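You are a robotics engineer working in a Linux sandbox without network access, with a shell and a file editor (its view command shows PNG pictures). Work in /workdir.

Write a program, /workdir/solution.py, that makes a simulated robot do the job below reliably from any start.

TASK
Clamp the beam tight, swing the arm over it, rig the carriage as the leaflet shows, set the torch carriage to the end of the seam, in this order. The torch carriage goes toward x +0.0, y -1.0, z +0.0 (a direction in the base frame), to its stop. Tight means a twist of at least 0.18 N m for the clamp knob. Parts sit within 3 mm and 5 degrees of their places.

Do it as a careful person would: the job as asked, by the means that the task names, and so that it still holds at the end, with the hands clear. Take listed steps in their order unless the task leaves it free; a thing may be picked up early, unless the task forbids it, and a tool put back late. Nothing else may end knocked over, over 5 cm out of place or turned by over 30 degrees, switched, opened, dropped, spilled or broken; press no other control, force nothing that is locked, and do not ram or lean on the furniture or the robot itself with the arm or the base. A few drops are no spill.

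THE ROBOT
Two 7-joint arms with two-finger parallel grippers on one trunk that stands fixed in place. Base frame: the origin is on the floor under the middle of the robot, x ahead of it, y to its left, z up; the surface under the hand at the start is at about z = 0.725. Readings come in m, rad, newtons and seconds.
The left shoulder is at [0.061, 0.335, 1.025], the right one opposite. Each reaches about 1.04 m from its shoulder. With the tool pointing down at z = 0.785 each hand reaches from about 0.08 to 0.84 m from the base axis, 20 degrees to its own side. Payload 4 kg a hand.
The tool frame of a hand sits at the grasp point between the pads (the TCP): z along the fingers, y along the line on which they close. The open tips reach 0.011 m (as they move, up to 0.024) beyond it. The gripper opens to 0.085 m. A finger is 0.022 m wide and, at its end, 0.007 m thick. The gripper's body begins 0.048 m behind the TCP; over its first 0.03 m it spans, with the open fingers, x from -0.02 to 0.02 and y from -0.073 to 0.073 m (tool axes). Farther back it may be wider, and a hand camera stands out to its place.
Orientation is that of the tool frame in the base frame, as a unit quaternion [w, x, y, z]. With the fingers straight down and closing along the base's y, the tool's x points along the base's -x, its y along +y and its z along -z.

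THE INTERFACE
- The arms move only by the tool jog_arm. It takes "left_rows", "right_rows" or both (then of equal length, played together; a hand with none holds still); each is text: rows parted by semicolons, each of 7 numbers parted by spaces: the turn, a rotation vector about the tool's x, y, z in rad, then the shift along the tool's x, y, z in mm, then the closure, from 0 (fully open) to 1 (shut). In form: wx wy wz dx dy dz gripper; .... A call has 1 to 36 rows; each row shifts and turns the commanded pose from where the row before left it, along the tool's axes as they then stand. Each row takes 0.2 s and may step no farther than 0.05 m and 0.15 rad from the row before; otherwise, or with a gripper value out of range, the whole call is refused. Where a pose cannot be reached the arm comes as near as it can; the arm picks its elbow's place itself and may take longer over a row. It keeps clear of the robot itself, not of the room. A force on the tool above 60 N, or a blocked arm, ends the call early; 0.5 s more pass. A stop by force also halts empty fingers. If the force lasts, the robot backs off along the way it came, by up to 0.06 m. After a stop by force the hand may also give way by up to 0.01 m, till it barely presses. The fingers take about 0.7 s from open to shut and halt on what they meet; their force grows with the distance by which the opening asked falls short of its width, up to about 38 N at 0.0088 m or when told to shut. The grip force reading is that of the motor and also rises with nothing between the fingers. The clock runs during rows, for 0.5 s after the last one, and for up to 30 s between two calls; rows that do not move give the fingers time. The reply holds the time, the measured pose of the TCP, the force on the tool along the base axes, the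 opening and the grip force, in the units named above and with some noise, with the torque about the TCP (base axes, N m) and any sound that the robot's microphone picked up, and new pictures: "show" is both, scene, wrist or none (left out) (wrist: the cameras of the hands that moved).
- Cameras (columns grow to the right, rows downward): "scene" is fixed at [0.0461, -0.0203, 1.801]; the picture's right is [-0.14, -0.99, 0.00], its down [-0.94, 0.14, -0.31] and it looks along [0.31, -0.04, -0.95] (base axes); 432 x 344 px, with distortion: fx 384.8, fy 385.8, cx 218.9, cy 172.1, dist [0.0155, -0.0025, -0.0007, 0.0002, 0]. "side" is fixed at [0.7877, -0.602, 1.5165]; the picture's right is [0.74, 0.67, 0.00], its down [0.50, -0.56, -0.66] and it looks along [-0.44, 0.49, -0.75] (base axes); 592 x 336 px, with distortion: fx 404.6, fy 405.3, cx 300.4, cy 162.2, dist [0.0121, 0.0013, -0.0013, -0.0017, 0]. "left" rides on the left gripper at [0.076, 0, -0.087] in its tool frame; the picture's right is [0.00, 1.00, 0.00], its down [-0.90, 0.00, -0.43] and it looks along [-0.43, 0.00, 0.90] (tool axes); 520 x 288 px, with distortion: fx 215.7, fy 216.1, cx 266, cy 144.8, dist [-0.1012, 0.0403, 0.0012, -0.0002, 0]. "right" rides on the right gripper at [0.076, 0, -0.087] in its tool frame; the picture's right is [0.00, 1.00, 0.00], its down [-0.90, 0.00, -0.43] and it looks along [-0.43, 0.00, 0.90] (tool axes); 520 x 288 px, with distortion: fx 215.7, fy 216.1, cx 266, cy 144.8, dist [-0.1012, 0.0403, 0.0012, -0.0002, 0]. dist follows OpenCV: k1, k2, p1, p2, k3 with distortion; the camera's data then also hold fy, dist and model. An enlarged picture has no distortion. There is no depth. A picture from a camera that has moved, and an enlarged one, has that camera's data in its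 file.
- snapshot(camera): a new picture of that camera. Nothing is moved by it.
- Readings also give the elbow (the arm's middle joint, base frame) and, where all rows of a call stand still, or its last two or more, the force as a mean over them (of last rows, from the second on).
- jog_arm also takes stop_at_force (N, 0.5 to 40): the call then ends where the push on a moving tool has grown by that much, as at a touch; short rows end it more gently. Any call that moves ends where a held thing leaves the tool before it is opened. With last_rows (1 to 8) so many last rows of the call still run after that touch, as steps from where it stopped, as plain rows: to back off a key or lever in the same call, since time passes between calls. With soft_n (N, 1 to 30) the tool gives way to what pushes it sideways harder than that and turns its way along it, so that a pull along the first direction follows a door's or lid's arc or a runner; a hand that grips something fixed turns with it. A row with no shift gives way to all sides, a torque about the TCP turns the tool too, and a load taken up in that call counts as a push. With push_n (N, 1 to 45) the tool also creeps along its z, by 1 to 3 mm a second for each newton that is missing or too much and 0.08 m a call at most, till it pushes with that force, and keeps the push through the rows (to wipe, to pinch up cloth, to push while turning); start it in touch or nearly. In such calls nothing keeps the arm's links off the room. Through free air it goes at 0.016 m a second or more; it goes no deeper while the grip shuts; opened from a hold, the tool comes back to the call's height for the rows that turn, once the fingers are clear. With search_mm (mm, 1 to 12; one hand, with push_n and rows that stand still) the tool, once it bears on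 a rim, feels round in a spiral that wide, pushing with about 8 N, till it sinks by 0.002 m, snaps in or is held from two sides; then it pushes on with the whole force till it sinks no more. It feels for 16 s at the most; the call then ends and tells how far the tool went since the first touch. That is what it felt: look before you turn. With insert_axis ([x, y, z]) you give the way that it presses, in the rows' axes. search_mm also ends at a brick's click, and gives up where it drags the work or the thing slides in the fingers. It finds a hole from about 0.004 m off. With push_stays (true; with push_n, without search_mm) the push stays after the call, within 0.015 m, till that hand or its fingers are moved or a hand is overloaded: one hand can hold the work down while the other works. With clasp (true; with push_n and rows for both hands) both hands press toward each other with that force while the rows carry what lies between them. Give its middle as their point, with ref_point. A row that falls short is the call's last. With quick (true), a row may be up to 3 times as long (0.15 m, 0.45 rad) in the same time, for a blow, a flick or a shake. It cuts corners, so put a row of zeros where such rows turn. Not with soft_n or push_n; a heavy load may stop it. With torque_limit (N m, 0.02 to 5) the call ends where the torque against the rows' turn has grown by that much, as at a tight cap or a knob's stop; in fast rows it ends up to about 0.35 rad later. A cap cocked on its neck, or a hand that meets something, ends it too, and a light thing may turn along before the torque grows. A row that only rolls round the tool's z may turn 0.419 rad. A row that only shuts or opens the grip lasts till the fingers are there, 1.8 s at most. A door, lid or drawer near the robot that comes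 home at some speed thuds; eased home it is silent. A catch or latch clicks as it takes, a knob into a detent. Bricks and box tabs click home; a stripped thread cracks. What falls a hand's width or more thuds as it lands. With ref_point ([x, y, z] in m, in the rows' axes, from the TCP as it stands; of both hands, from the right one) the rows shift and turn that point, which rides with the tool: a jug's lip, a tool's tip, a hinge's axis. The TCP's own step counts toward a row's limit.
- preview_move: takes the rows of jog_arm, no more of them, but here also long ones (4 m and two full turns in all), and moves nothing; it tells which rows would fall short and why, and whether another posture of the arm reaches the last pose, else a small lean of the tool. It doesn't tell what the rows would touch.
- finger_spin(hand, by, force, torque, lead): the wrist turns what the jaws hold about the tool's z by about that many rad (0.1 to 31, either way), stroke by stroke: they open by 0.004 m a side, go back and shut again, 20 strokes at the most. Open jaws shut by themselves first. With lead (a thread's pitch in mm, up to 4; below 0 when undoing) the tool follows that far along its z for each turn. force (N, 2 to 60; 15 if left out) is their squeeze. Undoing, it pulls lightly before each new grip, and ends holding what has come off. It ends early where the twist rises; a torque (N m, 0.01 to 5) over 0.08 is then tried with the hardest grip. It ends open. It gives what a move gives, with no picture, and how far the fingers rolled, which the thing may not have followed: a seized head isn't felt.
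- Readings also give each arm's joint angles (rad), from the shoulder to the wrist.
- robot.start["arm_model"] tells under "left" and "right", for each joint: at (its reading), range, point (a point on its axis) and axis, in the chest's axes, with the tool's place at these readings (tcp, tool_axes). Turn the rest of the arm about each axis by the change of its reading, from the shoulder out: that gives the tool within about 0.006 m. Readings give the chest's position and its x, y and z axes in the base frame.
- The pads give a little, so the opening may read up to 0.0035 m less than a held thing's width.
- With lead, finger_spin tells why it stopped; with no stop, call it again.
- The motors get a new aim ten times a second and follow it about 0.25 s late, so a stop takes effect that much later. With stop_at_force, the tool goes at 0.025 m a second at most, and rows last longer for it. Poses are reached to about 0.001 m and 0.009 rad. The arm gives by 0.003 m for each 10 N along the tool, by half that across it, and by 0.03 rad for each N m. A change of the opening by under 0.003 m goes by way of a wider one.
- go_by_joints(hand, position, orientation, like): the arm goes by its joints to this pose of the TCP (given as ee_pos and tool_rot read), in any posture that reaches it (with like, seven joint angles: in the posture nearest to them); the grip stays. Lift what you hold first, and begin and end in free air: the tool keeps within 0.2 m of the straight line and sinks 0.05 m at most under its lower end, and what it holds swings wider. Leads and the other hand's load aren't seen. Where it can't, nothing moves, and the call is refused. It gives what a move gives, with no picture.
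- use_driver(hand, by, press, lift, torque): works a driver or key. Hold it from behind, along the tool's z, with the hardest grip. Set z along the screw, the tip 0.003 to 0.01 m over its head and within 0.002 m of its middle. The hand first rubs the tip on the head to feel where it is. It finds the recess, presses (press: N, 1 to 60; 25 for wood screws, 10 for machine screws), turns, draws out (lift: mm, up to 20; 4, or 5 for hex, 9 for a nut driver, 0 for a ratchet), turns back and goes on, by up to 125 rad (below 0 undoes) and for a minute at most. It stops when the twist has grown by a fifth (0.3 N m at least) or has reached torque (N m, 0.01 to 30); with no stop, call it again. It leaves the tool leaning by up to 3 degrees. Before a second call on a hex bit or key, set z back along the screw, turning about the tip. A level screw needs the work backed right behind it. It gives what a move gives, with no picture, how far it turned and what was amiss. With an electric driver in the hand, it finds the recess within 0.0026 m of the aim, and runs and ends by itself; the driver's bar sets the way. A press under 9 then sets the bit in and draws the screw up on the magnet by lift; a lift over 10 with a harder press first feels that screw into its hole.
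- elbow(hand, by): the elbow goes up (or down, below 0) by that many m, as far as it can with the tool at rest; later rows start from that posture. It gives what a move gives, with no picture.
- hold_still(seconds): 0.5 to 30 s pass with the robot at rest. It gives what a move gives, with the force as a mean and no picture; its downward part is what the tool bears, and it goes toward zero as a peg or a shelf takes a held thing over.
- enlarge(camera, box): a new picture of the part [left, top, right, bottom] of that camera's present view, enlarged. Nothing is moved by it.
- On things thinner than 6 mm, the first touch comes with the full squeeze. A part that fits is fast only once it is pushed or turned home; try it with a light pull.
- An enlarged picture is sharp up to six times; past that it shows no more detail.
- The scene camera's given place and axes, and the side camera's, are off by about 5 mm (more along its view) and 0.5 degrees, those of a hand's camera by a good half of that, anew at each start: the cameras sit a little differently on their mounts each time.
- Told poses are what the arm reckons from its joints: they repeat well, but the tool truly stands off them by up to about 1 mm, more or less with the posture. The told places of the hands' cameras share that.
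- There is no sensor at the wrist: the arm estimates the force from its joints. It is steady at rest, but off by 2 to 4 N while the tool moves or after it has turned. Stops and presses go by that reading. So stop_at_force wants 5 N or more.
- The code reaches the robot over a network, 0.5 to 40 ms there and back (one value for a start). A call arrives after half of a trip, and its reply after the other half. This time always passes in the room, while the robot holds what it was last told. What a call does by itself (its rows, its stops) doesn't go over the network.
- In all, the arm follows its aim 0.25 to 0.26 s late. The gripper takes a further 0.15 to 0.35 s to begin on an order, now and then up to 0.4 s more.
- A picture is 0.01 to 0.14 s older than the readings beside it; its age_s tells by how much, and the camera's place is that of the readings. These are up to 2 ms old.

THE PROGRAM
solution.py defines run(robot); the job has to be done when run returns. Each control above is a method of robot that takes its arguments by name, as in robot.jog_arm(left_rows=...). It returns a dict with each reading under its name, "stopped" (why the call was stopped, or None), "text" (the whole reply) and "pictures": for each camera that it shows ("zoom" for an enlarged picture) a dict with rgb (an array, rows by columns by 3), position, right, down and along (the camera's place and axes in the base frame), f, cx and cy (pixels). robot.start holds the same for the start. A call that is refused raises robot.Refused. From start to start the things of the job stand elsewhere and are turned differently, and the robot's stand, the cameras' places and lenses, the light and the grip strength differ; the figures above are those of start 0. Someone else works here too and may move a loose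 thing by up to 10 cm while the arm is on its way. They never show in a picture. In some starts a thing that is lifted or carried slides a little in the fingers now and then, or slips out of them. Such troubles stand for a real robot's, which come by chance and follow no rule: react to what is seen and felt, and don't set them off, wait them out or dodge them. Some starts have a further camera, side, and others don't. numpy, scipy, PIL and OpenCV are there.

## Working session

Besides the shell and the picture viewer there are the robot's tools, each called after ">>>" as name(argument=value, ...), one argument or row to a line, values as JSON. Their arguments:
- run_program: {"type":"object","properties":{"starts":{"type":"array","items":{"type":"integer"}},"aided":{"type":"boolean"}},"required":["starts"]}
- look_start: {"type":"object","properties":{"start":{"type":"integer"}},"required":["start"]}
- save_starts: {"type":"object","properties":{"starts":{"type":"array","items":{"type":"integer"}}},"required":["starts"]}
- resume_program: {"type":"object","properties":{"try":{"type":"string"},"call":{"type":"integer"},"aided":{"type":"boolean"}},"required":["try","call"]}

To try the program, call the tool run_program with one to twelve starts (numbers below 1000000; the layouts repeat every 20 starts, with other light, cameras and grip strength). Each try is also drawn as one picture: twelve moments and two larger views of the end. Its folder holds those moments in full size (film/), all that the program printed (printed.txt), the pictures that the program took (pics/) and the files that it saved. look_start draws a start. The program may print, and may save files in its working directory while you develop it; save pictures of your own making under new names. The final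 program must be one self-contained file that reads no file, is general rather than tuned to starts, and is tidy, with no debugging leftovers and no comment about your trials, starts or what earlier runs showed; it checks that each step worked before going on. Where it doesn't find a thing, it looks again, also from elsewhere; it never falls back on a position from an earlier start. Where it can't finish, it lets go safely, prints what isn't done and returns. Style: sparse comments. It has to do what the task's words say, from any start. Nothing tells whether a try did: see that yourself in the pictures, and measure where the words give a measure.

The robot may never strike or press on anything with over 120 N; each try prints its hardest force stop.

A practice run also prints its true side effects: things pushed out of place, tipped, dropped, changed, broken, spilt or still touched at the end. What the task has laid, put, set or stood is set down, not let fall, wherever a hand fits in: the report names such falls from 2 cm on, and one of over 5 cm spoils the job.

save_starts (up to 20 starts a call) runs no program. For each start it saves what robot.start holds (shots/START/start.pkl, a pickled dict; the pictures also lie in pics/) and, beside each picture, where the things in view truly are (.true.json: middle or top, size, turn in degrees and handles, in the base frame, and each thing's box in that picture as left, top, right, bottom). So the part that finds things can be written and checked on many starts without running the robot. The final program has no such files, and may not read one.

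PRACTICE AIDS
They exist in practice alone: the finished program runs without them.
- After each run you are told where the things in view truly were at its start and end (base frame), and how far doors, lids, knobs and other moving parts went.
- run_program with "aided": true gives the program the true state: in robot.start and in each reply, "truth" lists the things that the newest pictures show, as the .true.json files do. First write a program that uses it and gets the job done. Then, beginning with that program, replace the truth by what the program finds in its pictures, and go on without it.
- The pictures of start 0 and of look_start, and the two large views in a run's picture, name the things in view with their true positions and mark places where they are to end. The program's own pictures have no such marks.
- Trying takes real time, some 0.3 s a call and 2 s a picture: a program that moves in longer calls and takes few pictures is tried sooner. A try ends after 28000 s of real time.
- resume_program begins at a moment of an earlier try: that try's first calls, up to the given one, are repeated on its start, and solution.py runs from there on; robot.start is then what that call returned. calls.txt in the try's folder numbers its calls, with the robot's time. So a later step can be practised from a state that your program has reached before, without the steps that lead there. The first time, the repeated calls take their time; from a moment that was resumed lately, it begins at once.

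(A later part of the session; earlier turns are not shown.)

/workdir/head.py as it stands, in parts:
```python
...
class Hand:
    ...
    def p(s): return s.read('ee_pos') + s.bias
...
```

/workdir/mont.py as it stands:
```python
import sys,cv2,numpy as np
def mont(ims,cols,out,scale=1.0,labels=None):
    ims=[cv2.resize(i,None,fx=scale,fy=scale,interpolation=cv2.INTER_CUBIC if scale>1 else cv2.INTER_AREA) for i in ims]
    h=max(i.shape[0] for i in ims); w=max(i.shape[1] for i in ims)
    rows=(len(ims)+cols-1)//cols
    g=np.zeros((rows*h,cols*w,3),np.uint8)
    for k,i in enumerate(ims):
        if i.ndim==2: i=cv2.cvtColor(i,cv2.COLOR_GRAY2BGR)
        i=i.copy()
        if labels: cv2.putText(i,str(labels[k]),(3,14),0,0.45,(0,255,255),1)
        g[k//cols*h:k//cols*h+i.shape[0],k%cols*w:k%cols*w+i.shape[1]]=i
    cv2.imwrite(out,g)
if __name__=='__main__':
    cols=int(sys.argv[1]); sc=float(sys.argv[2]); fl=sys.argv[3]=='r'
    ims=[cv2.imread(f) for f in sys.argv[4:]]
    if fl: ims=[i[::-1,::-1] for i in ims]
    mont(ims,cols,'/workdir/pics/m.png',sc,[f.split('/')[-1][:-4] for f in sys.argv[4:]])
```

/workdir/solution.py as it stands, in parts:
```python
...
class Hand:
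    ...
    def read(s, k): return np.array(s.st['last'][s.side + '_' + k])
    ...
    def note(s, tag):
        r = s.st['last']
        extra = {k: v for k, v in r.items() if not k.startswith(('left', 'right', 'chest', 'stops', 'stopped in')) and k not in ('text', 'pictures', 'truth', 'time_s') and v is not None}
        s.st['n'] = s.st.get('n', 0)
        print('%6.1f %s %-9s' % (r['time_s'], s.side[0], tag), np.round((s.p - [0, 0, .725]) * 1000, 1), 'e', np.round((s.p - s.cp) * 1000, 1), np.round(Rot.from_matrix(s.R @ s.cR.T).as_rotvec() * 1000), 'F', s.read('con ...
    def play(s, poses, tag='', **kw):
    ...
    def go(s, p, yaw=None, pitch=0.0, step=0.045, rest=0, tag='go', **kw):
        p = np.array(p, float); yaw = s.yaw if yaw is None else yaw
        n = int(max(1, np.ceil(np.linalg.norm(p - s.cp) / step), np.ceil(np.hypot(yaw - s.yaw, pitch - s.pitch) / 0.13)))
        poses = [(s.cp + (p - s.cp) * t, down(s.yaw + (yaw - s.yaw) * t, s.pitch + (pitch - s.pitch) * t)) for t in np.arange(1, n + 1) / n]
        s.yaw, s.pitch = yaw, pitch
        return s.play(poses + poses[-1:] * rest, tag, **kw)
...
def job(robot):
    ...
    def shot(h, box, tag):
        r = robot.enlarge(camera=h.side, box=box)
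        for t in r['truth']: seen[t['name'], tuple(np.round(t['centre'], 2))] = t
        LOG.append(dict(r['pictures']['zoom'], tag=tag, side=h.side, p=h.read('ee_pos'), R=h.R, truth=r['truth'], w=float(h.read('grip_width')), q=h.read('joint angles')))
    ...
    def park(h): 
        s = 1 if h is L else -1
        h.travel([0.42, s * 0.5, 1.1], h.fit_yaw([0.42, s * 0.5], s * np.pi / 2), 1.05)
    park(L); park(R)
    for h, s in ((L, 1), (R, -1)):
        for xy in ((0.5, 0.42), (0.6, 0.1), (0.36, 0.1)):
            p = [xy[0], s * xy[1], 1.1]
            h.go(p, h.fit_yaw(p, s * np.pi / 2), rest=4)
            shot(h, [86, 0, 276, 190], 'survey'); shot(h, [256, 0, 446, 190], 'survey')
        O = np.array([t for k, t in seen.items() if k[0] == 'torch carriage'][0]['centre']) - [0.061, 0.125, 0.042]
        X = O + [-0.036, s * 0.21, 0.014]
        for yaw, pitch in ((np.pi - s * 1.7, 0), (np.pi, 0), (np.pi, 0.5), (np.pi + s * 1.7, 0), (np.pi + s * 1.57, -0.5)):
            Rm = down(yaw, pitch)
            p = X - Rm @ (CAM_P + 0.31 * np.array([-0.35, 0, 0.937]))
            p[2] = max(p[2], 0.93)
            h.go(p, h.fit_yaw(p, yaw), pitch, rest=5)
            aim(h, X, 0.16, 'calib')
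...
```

>>> run_program(
  starts=[0,1,2,4,8,9],
  aided=true,
)

```text
start 0: the program ran to its end; ended at 133 s after 90 calls; force stops 0; side effects: none; picture: runs/013_start0/film.png
truly, at the start (base frame, m): short tacked beam middle [0.292, -0.045, 0.737], turned -92.0 degrees; clamp strap middle [0.605, 0.014, 0.731], turned 14.0 degrees; clamp strap middle [0.373, -0.426, 0.731], turned -139.0 degrees; brake disc middle [0.484, 0.312, 0.73], turned 109.0 degrees; mini wire spool middle [0.64, 0.216, 0.738], turned -35.0 degrees; clamp knob middle [0.329, 0.236, 0.733], turned 147.0 degrees; clamp knob middle [0.6, -0.079, 0.733], turned 110.0 degrees; machine torch middle [0.52, -0.366, 0.798], turned -74.0 degrees; push handle middle [0.538, -0.429, 0.835], turned -74.0 degrees; spool cap middle [0.373, 0.398, 0.733], turned -149.0 degrees; torch carriage middle [0.511, 0.075, 0.767], slid to 0.0 (shut 0.0, open 0.22); swing arm middle [0.511, 0.015, 0.861], turned to 0.0 degrees (shut 0.0, open 90.0); torch block middle [0.529, -0.395, 0.771], turned -74.0 degrees; seam rig leaflet middle [0.761, -0.099, 0.858], turned -96.0 degrees
truly, at the end (base frame, m): short tacked beam middle [0.292, -0.045, 0.737], turned -92.0 degrees; clamp strap middle [0.605, 0.014, 0.731], turned 14.0 degrees; clamp strap middle [0.373, -0.426, 0.731], turned -139.0 degrees; brake disc middle [0.484, 0.312, 0.73], turned 109.0 degrees; mini wire spool middle [0.64, 0.216, 0.738], turned -35.0 degrees; clamp knob middle [0.329, 0.236, 0.733], turned 147.0 degrees; clamp knob middle [0.6, -0.079, 0.733], turned 110.0 degrees; machine torch middle [0.52, -0.366, 0.798], turned -74.0 degrees; push handle middle [0.538, -0.429, 0.835], turned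 -74.0 degrees; spool cap middle [0.373, 0.398, 0.733], turned -149.0 degrees; torch carriage middle [0.511, 0.075, 0.767], slid to 0.0 (shut 0.0, open 0.22); torch block middle [0.529, -0.395, 0.771], turned -74.0 degrees
truly, parts that move: torch carriage slides from 0 (shut) to 220 (open) mm: 0 at the start, 0 to 0 on the way, 0 at the end; swing arm turns from 0 (shut) to 90 (open) degrees: 0 at the start, 0 to 0 on the way, 0 at the end
853 0.0 j7 1.435 
  94.9 l go        [511.   75.3 245.1] e [0.  0.3 0.1] [ 2.  4. -3.] F [0.7 1.4 1.1] w 0.0853 0.1 j7 1.435 
  96.0 l go        [589.7  13.8 244.7] e [-0.3 -0.2 -0.3] [ 4.  5. -2.] F [ 0.2  0.1 -0.2] w 0.0853 0.0 j7 1.41 
  97.6 l go        [589.5  13.6 204.6] e [-0.5 -0.4 -0.4] [ 1.  3. -2.] F [-0.2  1.2  1.5] w 0.0853 0.0 j7 1.421 
  98.3 l go        [588.8  13.9 244.5] e [-1.2 -0.1 -0.5] [ 1.  3. -2.] F [0.4 0.5 0.5] w 0.0853 0.1 j7 1.419 
  99.8 l go        [590.1 216.3 245.5] e [0.1 0.3 0.5] [-3.  1. -5.] F [-0.3  1.   1. ] w 0.0853 0.2 j7 1.752 
 101.4 l go        [590.3 216.  204.9] e [ 0.3 -0.  -0.1] [ 1.  3. -5.] F [-0.6  1.   1.7] w 0.0853 0.0 j7 1.747 
 102.5 l go        [590.1 215.7 325.3] e [ 0.1 -0.3  0.3] [-0.  0. -3.] F [0.8 0.6 2.3] w 0.0853 0.0 j7 1.74 
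 104.8 l go        [419.7 500.2 375.8] e [-0.3  0.2  0.8] [1. 1. 0.] F [1.5 0.7 0.3] w 0.0853 0.1 j7 2.061 
 106.3 l go        [420.4 500.2 375.6] e [0.4 0.2 0.6] [1. 1. 0.] F [0.9 0.2 0.6] w 0.0853 0.1 j7 2.061 
 109.2 r go        [291.  -44.7 245.8] e [-1.   0.3  0.8] [-2.  1.  2.] F [-3.  -1.2  1.5] w 0.0853 0.0 j7 1.031 
 110.7 r go        [291.8 -45.1 205.8] e [-0.2 -0.1  0.8] [ 1.  2. -1.] F [-0.9  0.4 -1. ] w 0.0853 0.2 j7 1.025 
 111.5 r go        [292.  -45.5 246. ] e [-0.  -0.5  1. ] [ 4. -1. -1.] F [-2.1 -0.8 -1.2] w 0.0853 0.0 j7 1.031 
 114.6 r go        [ 373.3 -424.8  245.5] e [0.3 1.2 0.5] [ 3.  1. -1.] F [-2.6 -0.3 -0.5] w 0.0853 0.1 j7 2.309 
 116.8 r go        [ 373.3 -425.9  206.1] e [0.3 0.1 1.1] [ 3.  1. -1.] F [-2.4 -0.6 -0.1] w 0.0853 0.0 j7 2.365 
 117.6 r go        [ 373.3 -425.6  246.6] e [0.3 0.4 1.6] [ 1. -3. -1.] F [-2.2 -0.3  0.6] w 0.0853 0.0 j7 2.321 
 119.7 r go        [ 528.9 -394.5  246.3] e [-0.1  0.5  1.3] [ 3.  1. -1.] F [-2.8 -0.5 -0.3] w 0.0853 0.1 j7 2.241 
 122.0 r go        [ 529.7 -394.6  245.1] e [0.7 0.4 0.1] [ 1.  2. -1.] F [-2.2 -0.4  0. ] w 0.0853 0.1 j7 2.241 
 124.1 r go        [589.9 -77.6 245.5] e [-0.1  1.4  0.5] [-3.  2. -3.] F [-1.3 -0.5 -0.3] w 0.0853 0.1 j7 1.623 
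 125.6 r go        [589.3 -77.6 205.5] e [-0.7  1.4  0.5] [ 1.  2. -1.] F [-2.4  0.5 -1.2] w 0.0853 0.0 j7 1.634 
 127.6 r go        [589.7 -78.  325.1] e [-0.3  1.   0.1] [ 1.  2. -1.] F [-2.6  0.5  0.9] w 0.0853 0.1 j7 1.606 
 131.0 r go        [ 421.7 -498.4  374.9] e [ 1.7  1.6 -0.1] [-1.  1.  3.] F [-2.7 -0.6 -1.9] w 0.0853 0.0 j7 2.142 
 133.3 r go        [ 420.3 -499.4  375.1] e [0.3 0.6 0.1] [-1.  1.  3.] F [-2.9 -0.8 -1.4] w 0.0853 0.1 j7 2.143

start 1: the program ran to its end; ended at 123 s after 91 calls; force stops 0; side effects: none; picture: runs/013_start1/film.png
truly, at the start (base frame, m): short tacked beam middle [0.234, 0.053, 0.737], turned -90.0 degrees; clamp strap middle [0.463, 0.488, 0.731], turned 82.0 degrees; clamp strap middle [0.331, -0.338, 0.731], turned 85.0 degrees; brake disc middle [0.452, 0.334, 0.73], turned 68.0 degrees; mini wire spool middle [0.564, 0.32, 0.738], turned 157.0 degrees; clamp knob middle [0.264, 0.443, 0.733], turned 42.0 degrees; clamp knob middle [0.364, -0.265, 0.733], turned -26.0 degrees; machine torch middle [0.56, -0.243, 0.798], turned -76.0 degrees; push handle middle [0.576, -0.306, 0.835], turned -76.0 degrees; spool cap middle [0.233, 0.273, 0.733], turned -98.0 degrees; torch carriage middle [0.461, 0.175, 0.767], slid to 0.0 (shut 0.0, open 0.22); swing arm middle [0.461, 0.115, 0.861], turned to 0.0 degrees (shut 0.0, open 90.0); torch block middle [0.568, -0.272, 0.771], turned -76.0 degrees; seam rig leaflet middle [0.731, 0.034, 0.858], turned -94.0 degrees
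truly, at the end (base frame, m): short tacked beam middle [0.234, 0.053, 0.737], turned -90.0 degrees; clamp strap middle [0.463, 0.488, 0.731], turned 82.0 degrees; clamp strap middle [0.331, -0.338, 0.731], turned 85.0 degrees; brake disc middle [0.452, 0.334, 0.73], turned 68.0 degrees; mini wire spool middle [0.564, 0.32, 0.738], turned 157.0 degrees; clamp knob middle [0.264, 0.443, 0.733], turned 42.0 degrees; clamp knob middle [0.364, -0.265, 0.733], turned -26.0 degrees; machine torch middle [0.56, -0.243, 0.798], turned -76.0 degrees; push handle middle [0.576, -0.306, 0.835], turned -76.0 degrees; spool cap middle [0.233, 0.273, 0.733], turned -98.0 degrees; torch carriage middle [0.461, 0.175, 0.767], slid to 0.0 (shut 0.0, open 0.22); torch block middle [0.568, -0.272, 0.771], turned -76.0 degrees
truly, parts that move: torch carriage slides from 0 (shut) to 220 (open) mm: 0 at the start, 0 to 0 on the way, 0 at the end; swing arm turns from 0 (shut) to 90 (open) degrees: 0 at the start, 0 to 0 on the way, 0 at the end
  91.6 l go        [453.1 333.8 245.1] e [ 1.1 -0.2  0.1] [-1. -6. -2.] F [ 0.3 -0.9 -3. ] w 0.0853 0.1 j7 1.44 
  92.9 l go        [461.1 174.7 245.1] e [ 0.1 -0.3  0.1] [ 1. -2. -2.] F [-0.9  0.4 -2.6] w 0.0853 0.1 j7 1.087 
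  94.4 l go        [461.2 174.7 245.4] e [ 0.2 -0.3  0.4] [-1. -3. -3.] F [-0.9  0.2 -2. ] w 0.0853 0.1 j7 1.091 
  96.3 l go        [464.8 487.7 244.3] e [ 1.8 -0.3 -0.7] [-8. -3. -2.] F [-0.2 -1.  -0.7] w 0.0853 0.1 j7 1.787 
  97.8 l go        [464.9 487.8 204.8] e [ 1.9 -0.2 -0.2] [-3. -2. -2.] F [-0.4  1.  -2.5] w 0.0853 0.1 j7 1.728 
  98.5 l go        [464.8 487.9 245.9] e [ 1.8 -0.1  0.9] [-1. -6. -2.] F [-0.2 -1.8 -3.4] w 0.0853 0.1 j7 1.777 
 100.0 l go        [541.  318.8 245.1] e [ 1.  -1.2  0.1] [ 1.  3. -2.] F [ 0.   1.  -2.5] w 0.0853 0.1 j7 1.422 
 101.5 l go        [541.  319.5 205.3] e [ 1.  -0.5  0.3] [-3. -2. -2.] F [ 0.6 -2.3 -1.4] w 0.0853 0.2 j7 1.391 
 102.8 l go        [540.6 319.9 325.4] e [ 0.6 -0.1  0.4] [-1. -3. -2.] F [ 0.9  0.1 -2.4] w 0.0853 0.0 j7 1.491 
 104.3 l go        [420.5 500.4 375.3] e [0.5 0.4 0.3] [-4. -7. -7.] F [ 2.4 -1.8 -2.8] w 0.0853 0.0 j7 1.681 
 105.8 l go        [421.  500.2 374.9] e [ 1.   0.2 -0.1] [-3. -3. -7.] F [ 0.  -1.8 -1.9] w 0.0853 0.0 j7 1.676 
 108.2 r go        [ 331.3 -337.9  245.7] e [0.3 0.1 0.7] [-2. -3. -4.] F [0.  0.9 0.4] w 0.0853 0.1 j7 1.934 
 109.7 r go        [ 331.3 -338.2  205.8] e [ 0.3 -0.2  0.8] [-3. -1.  3.] F [2.3 2.7 1.8] w 0.0853 0.0 j7 1.841 
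 110.5 r go        [ 330.7 -337.7  245.4] e [-0.3  0.3  0.4] [-2. -3.  3.] F [2.9 2.2 0.6] w 0.0853 0.1 j7 1.943 
 111.4 r go        [ 364.6 -264.9  245.6] e [0.6 0.1 0.6] [-3.  2.  2.] F [2.5 0.  0.6] w 0.0853 0.1 j7 1.539 
 112.9 r go        [ 364.4 -265.2  206.2] e [ 0.4 -0.2  1.2] [-1. -2.  2.] F [ 0.8 -0.1  2.4] w 0.0853 0.0 j7 1.457 
 113.6 r go        [ 363.7 -265.6  245.5] e [-0.3 -0.6  0.5] [-2. -3.  2.] F [ 1.5  2.  -1.1] w 0.0853 0.2 j7 1.552 
 115.6 r go        [ 539.8 -271.4  245.2] e [-0.2  0.6  0.2] [-1. -2.  2.] F [ 3.9 -0.8  1.3] w 0.0853 0.0 j7 1.487 
 117.1 r go        [ 539.8 -271.5  245.2] e [-0.2  0.5  0.2] [-1. -2.  2.] F [ 3.7 -0.6  1.6] w 0.0853 0.2 j7 1.487 
 118.1 r go        [ 539.2 -271.9  326.4] e [-0.8  0.1  1.4] [-1. -2.  2.] F [2.  1.4 0.5] w 0.0853 0.0 j7 1.541 
 120.5 r go        [ 420.3 -499.1  375.2] e [0.3 0.9 0.2] [1. 4. 3.] F [1.7 0.8 2.4] w 0.0853 0.1 j7 1.85 
 122.8 r go        [ 420.2 -500.1  375.2] e [ 0.2 -0.1  0.2] [1. 1. 3.] F [3.  1.6 2.7] w 0.0853 0.1 j7 1.854

start 2: the program ran to its end; ended at 131 s after 93 calls; force stops 0; side effects: none; picture: runs/013_start2/film.png
truly, at the start (base frame, m): short tacked beam middle [0.345, 0.177, 0.737], turned -92.0 degrees; clamp strap middle [0.625, 0.454, 0.731], turned -159.0 degrees; clamp strap middle [0.683, 0.063, 0.731], turned 54.0 degrees; brake disc middle [0.488, 0.456, 0.73], turned 77.0 degrees; mini wire spool middle [0.697, 0.446, 0.738], turned 178.0 degrees; clamp knob middle [0.425, 0.48, 0.733], turned -107.0 degrees; clamp knob middle [0.398, -0.164, 0.733], turned -8.0 degrees; machine torch middle [0.679, -0.144, 0.798], turned -122.0 degrees; push handle middle [0.644, -0.199, 0.835], turned -122.0 degrees; spool cap middle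 [0.438, 0.398, 0.733], turned 58.0 degrees; torch carriage middle [0.561, 0.225, 0.767], slid to 0.0 (shut 0.0, open 0.22); swing arm middle [0.561, 0.165, 0.861], turned to 0.0 degrees (shut 0.0, open 90.0); torch block middle [0.663, -0.17, 0.771], turned -122.0 degrees
truly, at the end (base frame, m): short tacked beam middle [0.345, 0.177, 0.737], turned -92.0 degrees; clamp strap middle [0.625, 0.454, 0.731], turned -159.0 degrees; clamp strap middle [0.683, 0.063, 0.731], turned 54.0 degrees; brake disc middle [0.488, 0.456, 0.73], turned 77.0 degrees; mini wire spool middle [0.697, 0.446, 0.738], turned 178.0 degrees; clamp knob middle [0.425, 0.48, 0.733], turned -107.0 degrees; clamp knob middle [0.398, -0.164, 0.733], turned -8.0 degrees; machine torch middle [0.679, -0.144, 0.798], turned -122.0 degrees; push handle middle [0.644, -0.199, 0.835], turned -122.0 degrees; spool cap middle [0.438, 0.398, 0.733], turned 58.0 degrees; torch carriage middle [0.561, 0.225, 0.767], slid to 0.0 (shut 0.0, open 0.22); swing arm middle [0.561, 0.165, 0.861], turned to 0.0 degrees (shut 0.0, open 90.0)
truly, parts that move: torch carriage slides from 0 (shut) to 220 (open) mm: 0 at the start, 0 to 0 on the way, 0 at the end; swing arm turns from 0 (shut) to 90 (open) degrees: 0 at the start, 0 to 0 on the way, 0 at the end
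1 245. ] e [ 0.4  0.1 -0. ] [ 1. -2. -3.] F [ 1.7 -1.2  1.8] w 0.0851 0.0 j7 1.686 
  96.5 l go        [560.8 224.3 244.2] e [-0.2 -0.7 -0.8] [ 5.  3. -2.] F [ 1.4 -0.6  0. ] w 0.0851 0.1 j7 1.26 
  98.0 l go        [560.7 224.5 244.5] e [-0.3 -0.5 -0.5] [ 1. -2. -5.] F [ 1.9 -1.9  0.3] w 0.0851 0.1 j7 1.262 
 100.5 l go        [625.4 452.  244.6] e [ 0.4 -2.  -0.4] [ 1. -2. -5.] F [ 0.1 -2.2  1.6] w 0.0851 0.1 j7 1.749 
 102.8 l go        [625.2 452.8 204.9] e [ 0.2 -1.2 -0.1] [ 1. -2. -3.] F [ 1.  -2.   0.9] w 0.0851 0.1 j7 1.712 
 103.5 l go        [625.  453.2 244.7] e [-0.  -0.8 -0.3] [ 1. -2. -3.] F [ 1.5 -2.3  3.4] w 0.0851 0.0 j7 1.747 
 105.9 l go        [639.1  62.5 243.9] e [-0.9 -0.5 -1.1] [ 6.  2. -2.] F [ 2.  -1.7  1.4] w 0.0851 0.0 j7 1.227 
 107.4 l go        [639.6  62.1 204.6] e [-0.4 -0.9 -0.4] [ 3. -1. -5.] F [ 1.5 -2.1  1.8] w 0.0851 0.1 j7 1.196 
 108.2 l go        [639.2  62.2 243.9] e [-0.8 -0.8 -1.1] [ 3. -1. -5.] F [ 1.8 -1.4  0.2] w 0.0851 0.0 j7 1.232 
 111.2 l go        [640.7 444.1 244.2] e [ 0.7 -1.9 -0.8] [ 2.  1. -5.] F [ 0.6 -0.8  1.8] w 0.0851 0.1 j7 1.747 
 113.5 l go        [640.8 444.5 204.4] e [ 0.8 -1.5 -0.6] [ 3. -1. -5.] F [ 0.4 -1.7  1.8] w 0.0851 0.2 j7 1.719 
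 114.8 l go        [640.4 444.5 324.9] e [ 0.4 -1.5 -0.1] [ 1. -2. -5.] F [ 0.9 -1.5  1.1] w 0.0851 0.1 j7 1.822 
 116.6 l go        [420.5 498.9 374.1] e [ 0.5 -1.1 -0.9] [ 6. -3. -3.] F [ 0.  -3.1  1.2] w 0.0851 0.1 j7 1.672 
 118.2 l go        [420.5 499.2 374. ] e [ 0.5 -0.8 -1. ] [-1. -1. -3.] F [ 0.  -2.9  1.4] w 0.0851 0.0 j7 1.672 
 120.5 r go        [ 397.6 -163.6  244.1] e [-0.4  0.4 -0.9] [-2. -3. -1.] F [ 0.5  2.8 -2.2] w 0.0851 0.0 j7 1.44 
 122.0 r go        [ 398.  -164.4  204.8] e [ 0.  -0.4 -0.2] [ 1. -3. -1.] F [ 0.7  4.  -1.8] w 0.0851 0.0 j7 1.433 
 122.8 r go        [ 398.3 -164.3  245.3] e [ 0.3 -0.3  0.3] [ 3. -7. -1.] F [ 0.7  3.6 -2.9] w 0.0851 0.1 j7 1.443 
 124.5 r go        [ 639.7 -170.5  244.3] e [-0.3 -0.5 -0.7] [ 1.  2. -1.] F [ 0.5  1.6 -1.2] w 0.0851 0.1 j7 1.642 
 126.0 r go        [ 639.5 -170.5  244.4] e [-0.5 -0.5 -0.6] [ 1. -3. -1.] F [ 0.4  1.8 -1.8] w 0.0851 0.0 j7 1.641 
 127.0 r go        [ 640.  -170.3  325.4] e [ 0.  -0.3  0.4] [ 4. -5. -1.] F [-0.3  2.8 -4. ] w 0.0851 0.0 j7 1.646 
 129.3 r go        [ 418.8 -500.4  375.8] e [-1.2 -0.4  0.8] [ 7. -4.  3.] F [ 0.7  4.7 -3.3] w 0.0851 0.0 j7 2.039 
 130.9 r go        [ 419.5 -500.1  375.2] e [-0.5 -0.1  0.2] [ 3. -0.  1.] F [ 0.2  4.2 -3.7] w 0.0851 0.1 j7 2.032

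start 4: the program ran to its end; ended at 125 s after 92 calls; force stops 0; side effects: none; picture: runs/013_start4/film.png
truly, at the start (base frame, m): short tacked beam middle [0.29, 0.253, 0.737], turned -100.0 degrees; clamp strap middle [0.427, 0.455, 0.731], turned 3.0 degrees; clamp strap middle [0.314, -0.169, 0.731], turned -148.0 degrees; brake disc middle [0.529, 0.56, 0.73], turned 106.0 degrees; mini wire spool middle [0.588, 0.213, 0.738], turned 166.0 degrees; clamp knob middle [0.364, 0.615, 0.733], turned -4.0 degrees; clamp knob middle [0.379, -0.139, 0.733], turned -10.0 degrees; machine torch middle [0.488, -0.181, 0.798], turned -92.0 degrees; push handle middle [0.486, -0.246, 0.835], turned -92.0 degrees; spool cap middle [0.543, 0.451, 0.733], turned -85.0 degrees; torch carriage middle [0.511, 0.275, 0.767], slid to 0.0 (shut 0.0, open 0.22); swing arm middle [0.511, 0.215, 0.861], turned to 0.0 degrees (shut 0.0, open 90.0); torch block middle [0.487, -0.211, 0.771], turned -92.0 degrees; seam rig leaflet middle [0.786, 0.211, 0.858], turned -81.0 degrees
truly, at the end (base frame, m): short tacked beam middle [0.29, 0.253, 0.737], turned -100.0 degrees; clamp strap middle [0.427, 0.455, 0.731], turned 3.0 degrees; clamp strap middle [0.314, -0.169, 0.731], turned -148.0 degrees; brake disc middle [0.529, 0.56, 0.73], turned 106.0 degrees; mini wire spool middle [0.588, 0.213, 0.738], turned 166.0 degrees; clamp knob middle [0.364, 0.615, 0.733], turned -4.0 degrees; clamp knob middle [0.379, -0.139, 0.733], turned -10.0 degrees; machine torch middle [0.488, -0.181, 0.798], turned -92.0 degrees; push handle middle [0.486, -0.246, 0.835], turned -92.0 degrees; spool cap middle [0.543, 0.451, 0.733], turned -85.0 degrees;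 torch carriage middle [0.511, 0.275, 0.767], slid to 0.0 (shut 0.0, open 0.22); swing arm middle [0.511, 0.215, 0.861], turned to 0.0 degrees (shut 0.0, open 90.0); torch block middle [0.487, -0.211, 0.771], turned -92.0 degrees
truly, parts that move: torch carriage slides from 0 (shut) to 220 (open) mm: 0 at the start, 0 to 0 on the way, 0 at the end; swing arm turns from 0 (shut) to 90 (open) degrees: 0 at the start, 0 to 0 on the way, 0 at the end
 [529.  560.2 244.7] e [-0.   0.2 -0.3] [-2. -4.  4.] F [ 0.  -0.3 -2.1] w 0.0852 0.1 j7 1.773 
  97.9 l go        [528.8 560.7 204.9] e [-0.2  0.7 -0.1] [-2. -4.  4.] F [-0.4  0.3 -0.6] w 0.0852 0.1 j7 1.742 
  98.7 l go        [528.1 561.  245.1] e [-0.9  1.   0.1] [-2. -4.  3.] F [ 0.4 -1.  -2.8] w 0.0852 0.1 j7 1.773 
  99.8 l go        [541.8 450.4 245.4] e [-1.2 -0.6  0.4] [ 1. -4.  4.] F [ 0.4  0.4 -0.5] w 0.0852 0.0 j7 1.538 
 101.3 l go        [542.7 451.3 205.6] e [-0.3  0.3  0.6] [-2. -4.  4.] F [-1.2  0.2 -3.4] w 0.0852 0.0 j7 1.508 
 102.0 l go        [542.3 451.3 245. ] e [-0.7  0.3 -0. ] [-2. -4.  4.] F [-2.1 -0.2 -2.7] w 0.0852 0.0 j7 1.55 
 103.8 l go        [588.2 213.2 245.4] e [0.2 0.2 0.4] [ 1. -2.  4.] F [-0.2 -0.2  0.3] w 0.0852 0.0 j7 1.171 
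 105.3 l go        [588.1 212.4 205.8] e [ 0.1 -0.6  0.8] [-1. -6.  4.] F [ 0.2 -1.6 -1.7] w 0.0852 0.0 j7 1.14 
 106.4 l go        [588.  213.3 326.4] e [-0.   0.3  1.4] [-4. -5.  4.] F [ 0.9 -1.3 -2.4] w 0.0852 0.1 j7 1.243 
 108.6 l go        [418.2 499.6 374.8] e [-1.8 -0.4 -0.2] [-1. -7. -3.] F [-0.4  0.  -0.6] w 0.0852 0.0 j7 1.449 
 110.1 l go        [418.7 499.3 374.6] e [-1.3 -0.7 -0.4] [ 1. -4. -3.] F [-1.   0.6 -0.7] w 0.0852 0.1 j7 1.445 
 112.4 r go        [ 313.5 -168.2  245.4] e [-0.5  0.8  0.4] [-2.  1.  2.] F [4.  0.8 1.3] w 0.0852 0.1 j7 1.379 
 113.9 r go        [ 313.7 -168.8  206.3] e [-0.3  0.2  1.3] [1. 2. 2.] F [3.  1.3 1.2] w 0.0852 0.1 j7 1.386 
 114.7 r go        [ 313.2 -168.6  246.1] e [-0.8  0.4  1.1] [ 3. -2.  2.] F [ 3.   1.  -0.6] w 0.0852 0.0 j7 1.386 
 115.6 r go        [ 379.2 -139.1  245.6] e [ 0.2 -0.1  0.6] [1. 4. 2.] F [ 5.1  1.6 -0.2] w 0.0852 0.1 j7 1.428 
 117.1 r go        [ 378.4 -139.3  205.8] e [-0.6 -0.3  0.8] [3. 1. 2.] F [ 4.3  0.9 -0.1] w 0.0852 0.1 j7 1.428 
 117.8 r go        [ 378.3 -139.1  246. ] e [-0.7 -0.1  1. ] [ 3. -2.  2.] F [ 2.7 -0.2 -0.6] w 0.0852 0.0 j7 1.422 
 119.1 r go        [ 487.2 -211.3  246. ] e [ 0.2 -0.3  1. ] [2. 3. 2.] F [ 3.2 -0.1  0.6] w 0.0852 0.1 j7 1.714 
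 120.6 r go        [ 486.3 -210.7  245.7] e [-0.7  0.3  0.7] [-2.  1.  2.] F [ 2.7 -0.1  0.1] w 0.0852 0.0 j7 1.709 
 121.5 r go        [ 486.6 -210.5  326.4] e [-0.4  0.5  1.4] [-1. -2.  2.] F [ 2.8  1.3 -0.7] w 0.0852 0.1 j7 1.698 
 123.5 r go        [ 419.4 -500.   375.6] e [-0.6 -0.   0.6] [ 6. -0.  0.] F [ 3.3  1.1 -0.1] w 0.0852 0.1 j7 2.108 
 125.0 r go        [ 419.9 -499.4  376.2] e [-0.1  0.6  1.2] [ 3. -0.  3.] F [ 4.4  2.2 -1.2] w 0.0852 0.1 j7 2.103

start 8: the program ran to its end; ended at 125 s after 91 calls; force stops 0; side effects: none; picture: runs/013_start8/film.png
truly, at the start (base frame, m): short tacked beam middle [0.44, -0.018, 0.737], turned -92.0 degrees; clamp strap middle [0.657, 0.279, 0.731], turned -57.0 degrees; clamp strap middle [0.771, -0.421, 0.731], turned -32.0 degrees; brake disc middle [0.55, 0.4, 0.73], turned 45.0 degrees; mini wire spool middle [0.452, 0.411, 0.738], turned -78.0 degrees; clamp knob middle [0.575, 0.275, 0.733], turned -118.0 degrees; clamp knob middle [0.747, -0.167, 0.733], turned -21.0 degrees; machine torch middle [0.769, -0.235, 0.798], turned -91.0 degrees; push handle middle [0.768, -0.3, 0.835], turned -91.0 degrees; spool cap middle [0.717, 0.38, 0.733], turned -161.0 degrees; torch carriage middle [0.661, 0.125, 0.767], slid to 0.0 (shut 0.0, open 0.22); swing arm middle [0.661, 0.065, 0.861], turned to 0.0 degrees (shut 0.0, open 90.0); torch block middle [0.768, -0.265, 0.771], turned -91.0 degrees
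truly, at the end (base frame, m): short tacked beam middle [0.44, -0.018, 0.737], turned -92.0 degrees; clamp strap middle [0.657, 0.279, 0.731], turned -57.0 degrees; clamp strap middle [0.771, -0.421, 0.731], turned -32.0 degrees; brake disc middle [0.55, 0.4, 0.73], turned 45.0 degrees; mini wire spool middle [0.452, 0.411, 0.738], turned -78.0 degrees; clamp knob middle [0.575, 0.275, 0.733], turned -118.0 degrees; clamp knob middle [0.747, -0.167, 0.733], turned -21.0 degrees; machine torch middle [0.769, -0.235, 0.798], turned -91.0 degrees; push handle middle [0.768, -0.3, 0.835], turned -91.0 degrees; spool cap middle [0.717, 0.38, 0.733], turned -161.0 degrees; torch carriage middle [0.661, 0.125, 0.767], slid to 0.0 (shut 0.0, open 0.22)
truly, parts that move: torch carriage slides from 0 (shut) to 220 (open) mm: 0 at the start, 0 to 0 on the way, 0 at the end; swing arm turns from 0 (shut) to 90 (open) degrees: 0 at the start, 0 to 0 on the way, 0 at the end
203.9] e [ 0.9 -1.  -1.1] [ 3. -1.  3.] F [ 1.2 -2.  -1.9] w 0.0851 0.2 j7 1.927 
  89.9 l go        [657.5 279.2 243.4] e [ 0.5  0.2 -1.6] [ 4. -2.  4.] F [ 2.  -1.  -3.1] w 0.0851 0.1 j7 1.92 
  91.2 l go        [661.5 123.9 244.2] e [ 0.5 -1.1 -0.8] [ 6. -1.  4.] F [ 0.1 -2.2 -3.2] w 0.0851 0.1 j7 1.667 
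  92.7 l go        [661.5 124.1 244.4] e [ 0.5 -0.9 -0.6] [ 3. -1.  3.] F [-0.2 -1.4 -4.1] w 0.0851 0.1 j7 1.669 
  94.4 l go        [699.3 377.7 243.2] e [ 1.1 -0.8 -1.8] [-2. -1.  1.] F [ 0.2 -1.5 -4.1] w 0.0851 0.0 j7 2.073 
  96.0 l go        [698.8 377.7 204.4] e [ 0.6 -0.8 -0.6] [ 1. -2.  3.] F [ 0.9 -1.7 -4.2] w 0.0851 0.0 j7 2.075 
  97.2 l go        [698.7 378.  324.7] e [ 0.5 -0.5 -0.3] [ 2. -3.  3.] F [ 0.8 -2.1 -4. ] w 0.0851 0.1 j7 2.046 
 100.2 l go        [421.7 498.6 373.6] e [ 1.7 -1.4 -1.4] [-0. -3.  0.] F [ 0.4 -0.3 -4.2] w 0.0851 0.1 j7 2.07 
 102.4 l go        [421.7 498.7 373.5] e [ 1.7 -1.3 -1.5] [-0. -3.  0.] F [ 1.6 -1.  -4.6] w 0.0851 0.1 j7 2.07 
 106.1 r go        [440.9 -18.4 244.7] e [ 0.9 -0.4 -0.3] [ 1.  2. -4.] F [-0.7 -0.5 -0.9] w 0.0851 0.1 j7 0.864 
 108.3 r go        [440.7 -17.2 204.3] e [ 0.7  0.8 -0.7] [ 1.  2. -3.] F [-0.7 -0.2 -0.5] w 0.0851 0.1 j7 0.819 
 109.1 r go        [441.2 -17.8 244.9] e [ 1.2  0.2 -0.1] [ 2. -1. -4.] F [-0.6 -1.5 -0.9] w 0.0851 0.0 j7 0.853 
 111.2 r go        [ 682.1 -181.4  243.9] e [-0.3 -0.6 -1.1] [ 1.  2. -4.] F [-1.3 -0.7  0. ] w 0.0851 0.0 j7 1.468 
 112.7 r go        [ 682.2 -181.2  204.2] e [-0.2 -0.4 -0.8] [ 1.  2. -4.] F [-0.3  0.5 -0.7] w 0.0851 0.0 j7 1.426 
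 113.4 r go        [ 681.9 -181.2  243.7] e [-0.5 -0.4 -1.3] [ 1.  2. -4.] F [-0.6  0.4 -2.9] w 0.0851 0.0 j7 1.457 
 115.1 r go        [ 696.6 -268.3  244.4] e [-0.5  0.8 -0.6] [-1.  3. -4.] F [-0.4  0.3 -1.4] w 0.0851 0.0 j7 1.6 
 117.4 r go        [ 697.3 -269.5  244.5] e [ 0.2 -0.4 -0.5] [ 0.  0. -4.] F [-1.   0.1 -1.7] w 0.0851 0.1 j7 1.602 
 118.7 r go        [ 694.  -411.3  243.8] e [-0.8 -0.1 -1.2] [ 3.  1. -3.] F [-1.  -0.7 -0.3] w 0.0851 0.0 j7 1.817 
 120.2 r go        [ 694.  -411.2  204.3] e [-0.8  0.  -0.7] [-1.  3. -4.] F [-0.7 -0.2 -1.3] w 0.0851 0.0 j7 1.785 
 121.4 r go        [ 694.6 -411.4  324.5] e [-0.2 -0.2 -0.5] [ 2. -1. -4.] F [-0.2 -0.3 -1.1] w 0.0851 0.1 j7 1.93 
 123.6 r go        [ 418.5 -499.3  374.1] e [-1.5  0.7 -0.9] [-1.  4. -1.] F [-0.6 -1.7 -0.5] w 0.0851 0.0 j7 1.758 
 125.1 r go        [ 419.2 -499.1  374. ] e [-0.8  0.9 -1. ] [-1.  1. -3.] F [-0.9 -1.5 -0.8] w 0.0851 0.1 j7 1.758

start 9: the program ran to its end; ended at 131 s after 91 calls; force stops 0; side effects: none; picture: runs/013_start9/film.png
truly, at the start (base frame, m): short tacked beam middle [0.565, 0.115, 0.737], turned 99.0 degrees; clamp strap middle [0.246, 0.446, 0.731], turned 37.0 degrees; clamp strap middle [0.341, -0.394, 0.731], turned -82.0 degrees; brake disc middle [0.339, 0.393, 0.73], turned 114.0 degrees; mini wire spool middle [0.532, 0.351, 0.738], turned -8.0 degrees; clamp knob middle [0.378, 0.321, 0.733], turned 14.0 degrees; clamp knob middle [0.221, 0.086, 0.733], turned -155.0 degrees; machine torch middle [0.521, -0.281, 0.798], turned -65.0 degrees; push handle middle [0.548, -0.34, 0.835], turned -65.0 degrees; spool cap middle [0.322, 0.304, 0.733], turned -175.0 degrees; torch carriage middle [0.461, 0.125, 0.767], slid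 to 0.0 (shut 0.0, open 0.22); swing arm middle [0.461, 0.065, 0.861], turned to 0.0 degrees (shut 0.0, open 90.0); torch block middle [0.533, -0.308, 0.771], turned -65.0 degrees; seam rig leaflet middle [0.745, 0.057, 0.858], turned -84.0 degrees
truly, at the end (base frame, m): short tacked beam middle [0.565, 0.115, 0.737], turned 99.0 degrees; clamp strap middle [0.246, 0.446, 0.731], turned 37.0 degrees; clamp strap middle [0.341, -0.394, 0.731], turned -82.0 degrees; brake disc middle [0.339, 0.393, 0.73], turned 114.0 degrees; mini wire spool middle [0.532, 0.351, 0.738], turned -8.0 degrees; clamp knob middle [0.378, 0.321, 0.733], turned 14.0 degrees; clamp knob middle [0.221, 0.086, 0.733], turned -155.0 degrees; machine torch middle [0.521, -0.281, 0.798], turned -65.0 degrees; push handle middle [0.548, -0.34, 0.835], turned -65.0 degrees; spool cap middle [0.322, 0.304, 0.733], turned -175.0 degrees; torch carriage middle [0.461, 0.125, 0.767], slid to 0.0 (shut 0.0, open 0.22); torch block middle [0.533, -0.308, 0.771], turned -65.0 degrees
truly, parts that move: torch carriage slides from 0 (shut) to 220 (open) mm: 0 at the start, 0 to 0 on the way, 0 at the end; swing arm turns from 0 (shut) to 90 (open) degrees: 0 at the start, 0 to 0 on the way, 0 at the end
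3 245.5] e [-0.2  0.3  0.5] [ 3. -5. -2.] F [-2.1 -0.6 -3.4] w 0.0853 0.1 j7 1.798 
  98.6 l go        [377.4 321.5 245.3] e [-0.6  0.5  0.3] [ 6.  2. -2.] F [-2.5  0.8 -0.5] w 0.0853 0.0 j7 1.503 
 100.1 l go        [377.4 320.6 205.8] e [-0.6 -0.4  0.8] [ 3. -1. -3.] F [-1.5 -2.3  1.4] w 0.0853 0.1 j7 1.421 
 100.8 l go        [377.8 320.8 245.6] e [-0.2 -0.2  0.6] [ 2. -3. -2.] F [-3.7  0.3  0.2] w 0.0853 0.0 j7 1.515 
 102.5 l go        [460.2 124.2 245.1] e [-0.8 -0.8  0.1] [ 6. -1. -2.] F [-2.9 -1.7  0.5] w 0.0853 0.1 j7 0.993 
 104.0 l go        [460.3 125.  245.4] e [-0.7 -0.   0.4] [ 2. -3. -2.] F [-2.7 -0.8  1. ] w 0.0853 0.1 j7 0.995 
 106.5 l go        [531.3 349.7 246.3] e [-0.7 -1.3  1.3] [ 3. -1. -2.] F [-0.7 -1.6 -1.7] w 0.0853 0.1 j7 1.501 
 108.7 l go        [531.9 350.2 205.8] e [-0.1 -0.8  0.8] [ 3. -1. -2.] F [-3.2 -0.9 -0.5] w 0.0853 0.0 j7 1.466 
 109.4 l go        [531.1 351.  246.3] e [-0.9 -0.   1.3] [ 2. -3. -2.] F [-3.2 -1.2 -1.5] w 0.0853 0.1 j7 1.497 
 111.1 l go        [539.8 114.5 245. ] e [-0.2 -0.5  0. ] [ 7.  0. -2.] F [-2.4  0.2  0. ] w 0.0853 0.1 j7 1.082 
 112.6 l go        [539.5 114.3 205.5] e [-0.5 -0.7  0.5] [ 3. -1. -2.] F [-3.  -2.3 -1.5] w 0.0853 0.1 j7 1.056 
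 113.9 l go        [539.8 114.6 326.1] e [-0.2 -0.4  1.1] [ 2. -3. -2.] F [-1.6 -1.3 -0.1] w 0.0853 0.2 j7 1.143 
 117.2 l go        [420.6 499.1 375.4] e [ 0.6 -0.9  0.4] [ 1. -1. -3.] F [-3.1 -0.3  0. ] w 0.0853 0.2 j7 1.714 
 119.4 l go        [420.2 499.5 375.6] e [ 0.2 -0.5  0.6] [ 1. -1. -3.] F [-2.2  0.  -0.1] w 0.0853 0.0 j7 1.716 
 121.1 r go        [ 340.4 -393.2  244.2] e [-0.6  0.8 -0.8] [-1. -4.  2.] F [-0.1 -2.3 -1.5] w 0.0853 0.0 j7 2.384 
 122.6 r go        [ 340.7 -394.   204.6] e [-0.3  0.  -0.4] [-2.  1.  2.] F [ 0.6  0.7 -0.8] w 0.0853 0.0 j7 2.506 
 123.3 r go        [ 341.  -393.7  245.2] e [-0.   0.3  0.2] [-1. -2.  2.] F [-1.4 -0.8 -0.6] w 0.0853 0.1 j7 2.386 
 124.9 r go        [ 533.  -306.7  243.8] e [-0.   1.3 -1.2] [-3.  2.  2.] F [-0.8 -1.8 -1.5] w 0.0853 0.0 j7 2.318 
 126.4 r go        [ 532.6 -307.1  244.1] e [-0.4  0.9 -0.9] [-2.  1.  2.] F [ 0.1 -1.1 -1.3] w 0.0853 0.1 j7 2.32 
 127.3 r go        [ 533.1 -307.1  324.8] e [ 0.1  0.9 -0.2] [-1. -2.  2.] F [-1.2  1.3 -1.7] w 0.0853 0.1 j7 2.26 
 129.0 r go        [ 419.9 -499.6  374.5] e [-0.1  0.4 -0.5] [ 4. -4.  3.] F [ 1.4 -0.4 -0.6] w 0.0853 0.1 j7 2.393 
 130.5 r go        [ 419.8 -499.5  374.6] e [-0.2  0.5 -0.4] [ 0. -3.  3.] F [ 1.7 -1.1 -1.3] w 0.0853 0.1 j7 2.391
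```

```bash
cd /workdir; ls runs
```

```text
002_start1
003_start6
004_start6
005_start6
006_start6
007_start26
009_start26
010_start26
011_start26
012_start26
013_start0
013_start1
013_start2
013_start4
013_start8
013_start9
```

```bash
cd /workdir && cat > v3.py <<'E'
import pickle,numpy as np,sys
from mont import mont
L=pickle.load(open(f'runs/{sys.argv[1]}/log.pkl','rb'))
mont([p['rgb'][:,:,::-1] for p in L],7,'pics/m.png',0.53,[f"{i} {p['tag']}" for i,p in enumerate(L)])
print([p['rgb'].shape[:2] for p in L])
E
python3 v3.py 013_start4
```

```text
[(289, 520), (289, 520), (289, 520), (289, 520), (289, 520), (289, 520), (289, 520), (289, 520), (289, 520), (289, 520), (289, 520), (289, 520), (289, 520), (289, 520), (289, 520), (289, 520), (289, 520), (289, 520), (289, 520), (289, 520), (289, 520), (289, 520), (289, 520), (289, 520), (289, 520), (289, 520), (289, 520), (289, 520), (289, 520), (289, 520), (289, 520), (289, 520)]
```

View /workdir/pics/m.png

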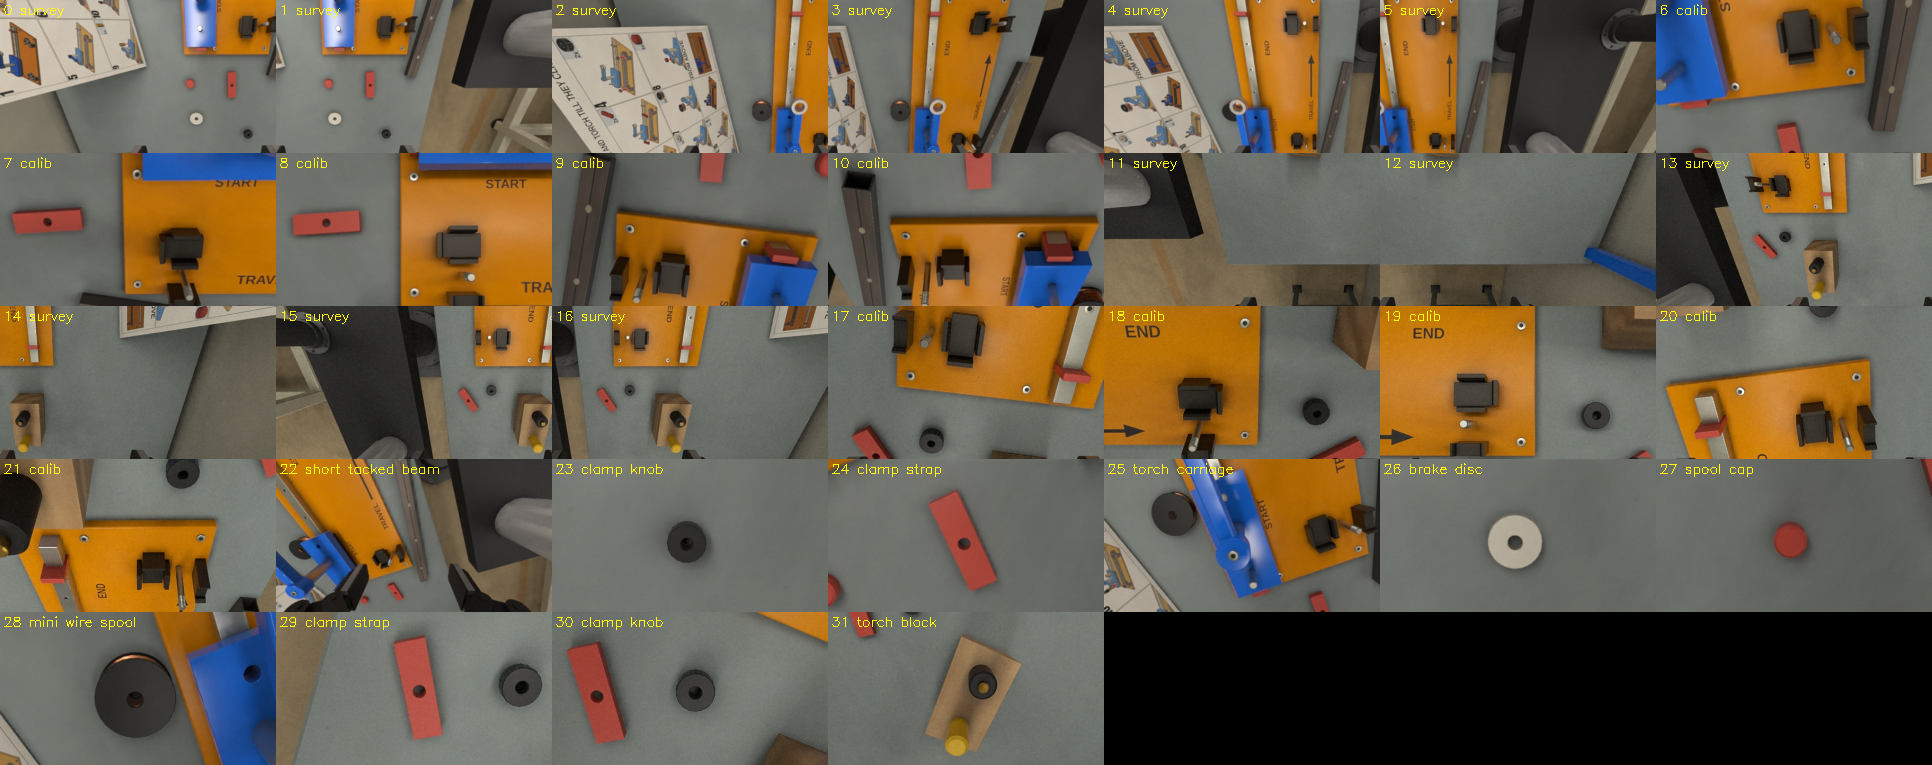

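```bash
cd /workdir && python3 - <<'E'
s=open('solution.py').read()
s=s.replace("        print('%6.1f %s %-9s'","        if extra: print('%6.1f %s %-9s'")
s=s.replace("shot(h, [86, 0, 276, 190], 'survey'); shot(h, [256, 0, 446, 190], 'survey')","shot(h, [100, 0, 432, 184], 'survey')")
s+='''    c = np.array([t for k, t in seen.items() if k[0] == 'seam rig leaflet'][0]['centre'])
    p = [c[0] - 0.2, c[1], 1.02]
    L.go(p, 0.0, -0.5, rest=3)
    shot(L, [100, 0, 432, 184], 'leaflet')
'''
open('solution.py','w').write(s)
E
cp solution.py collect.py
```

```text
(no output)
```

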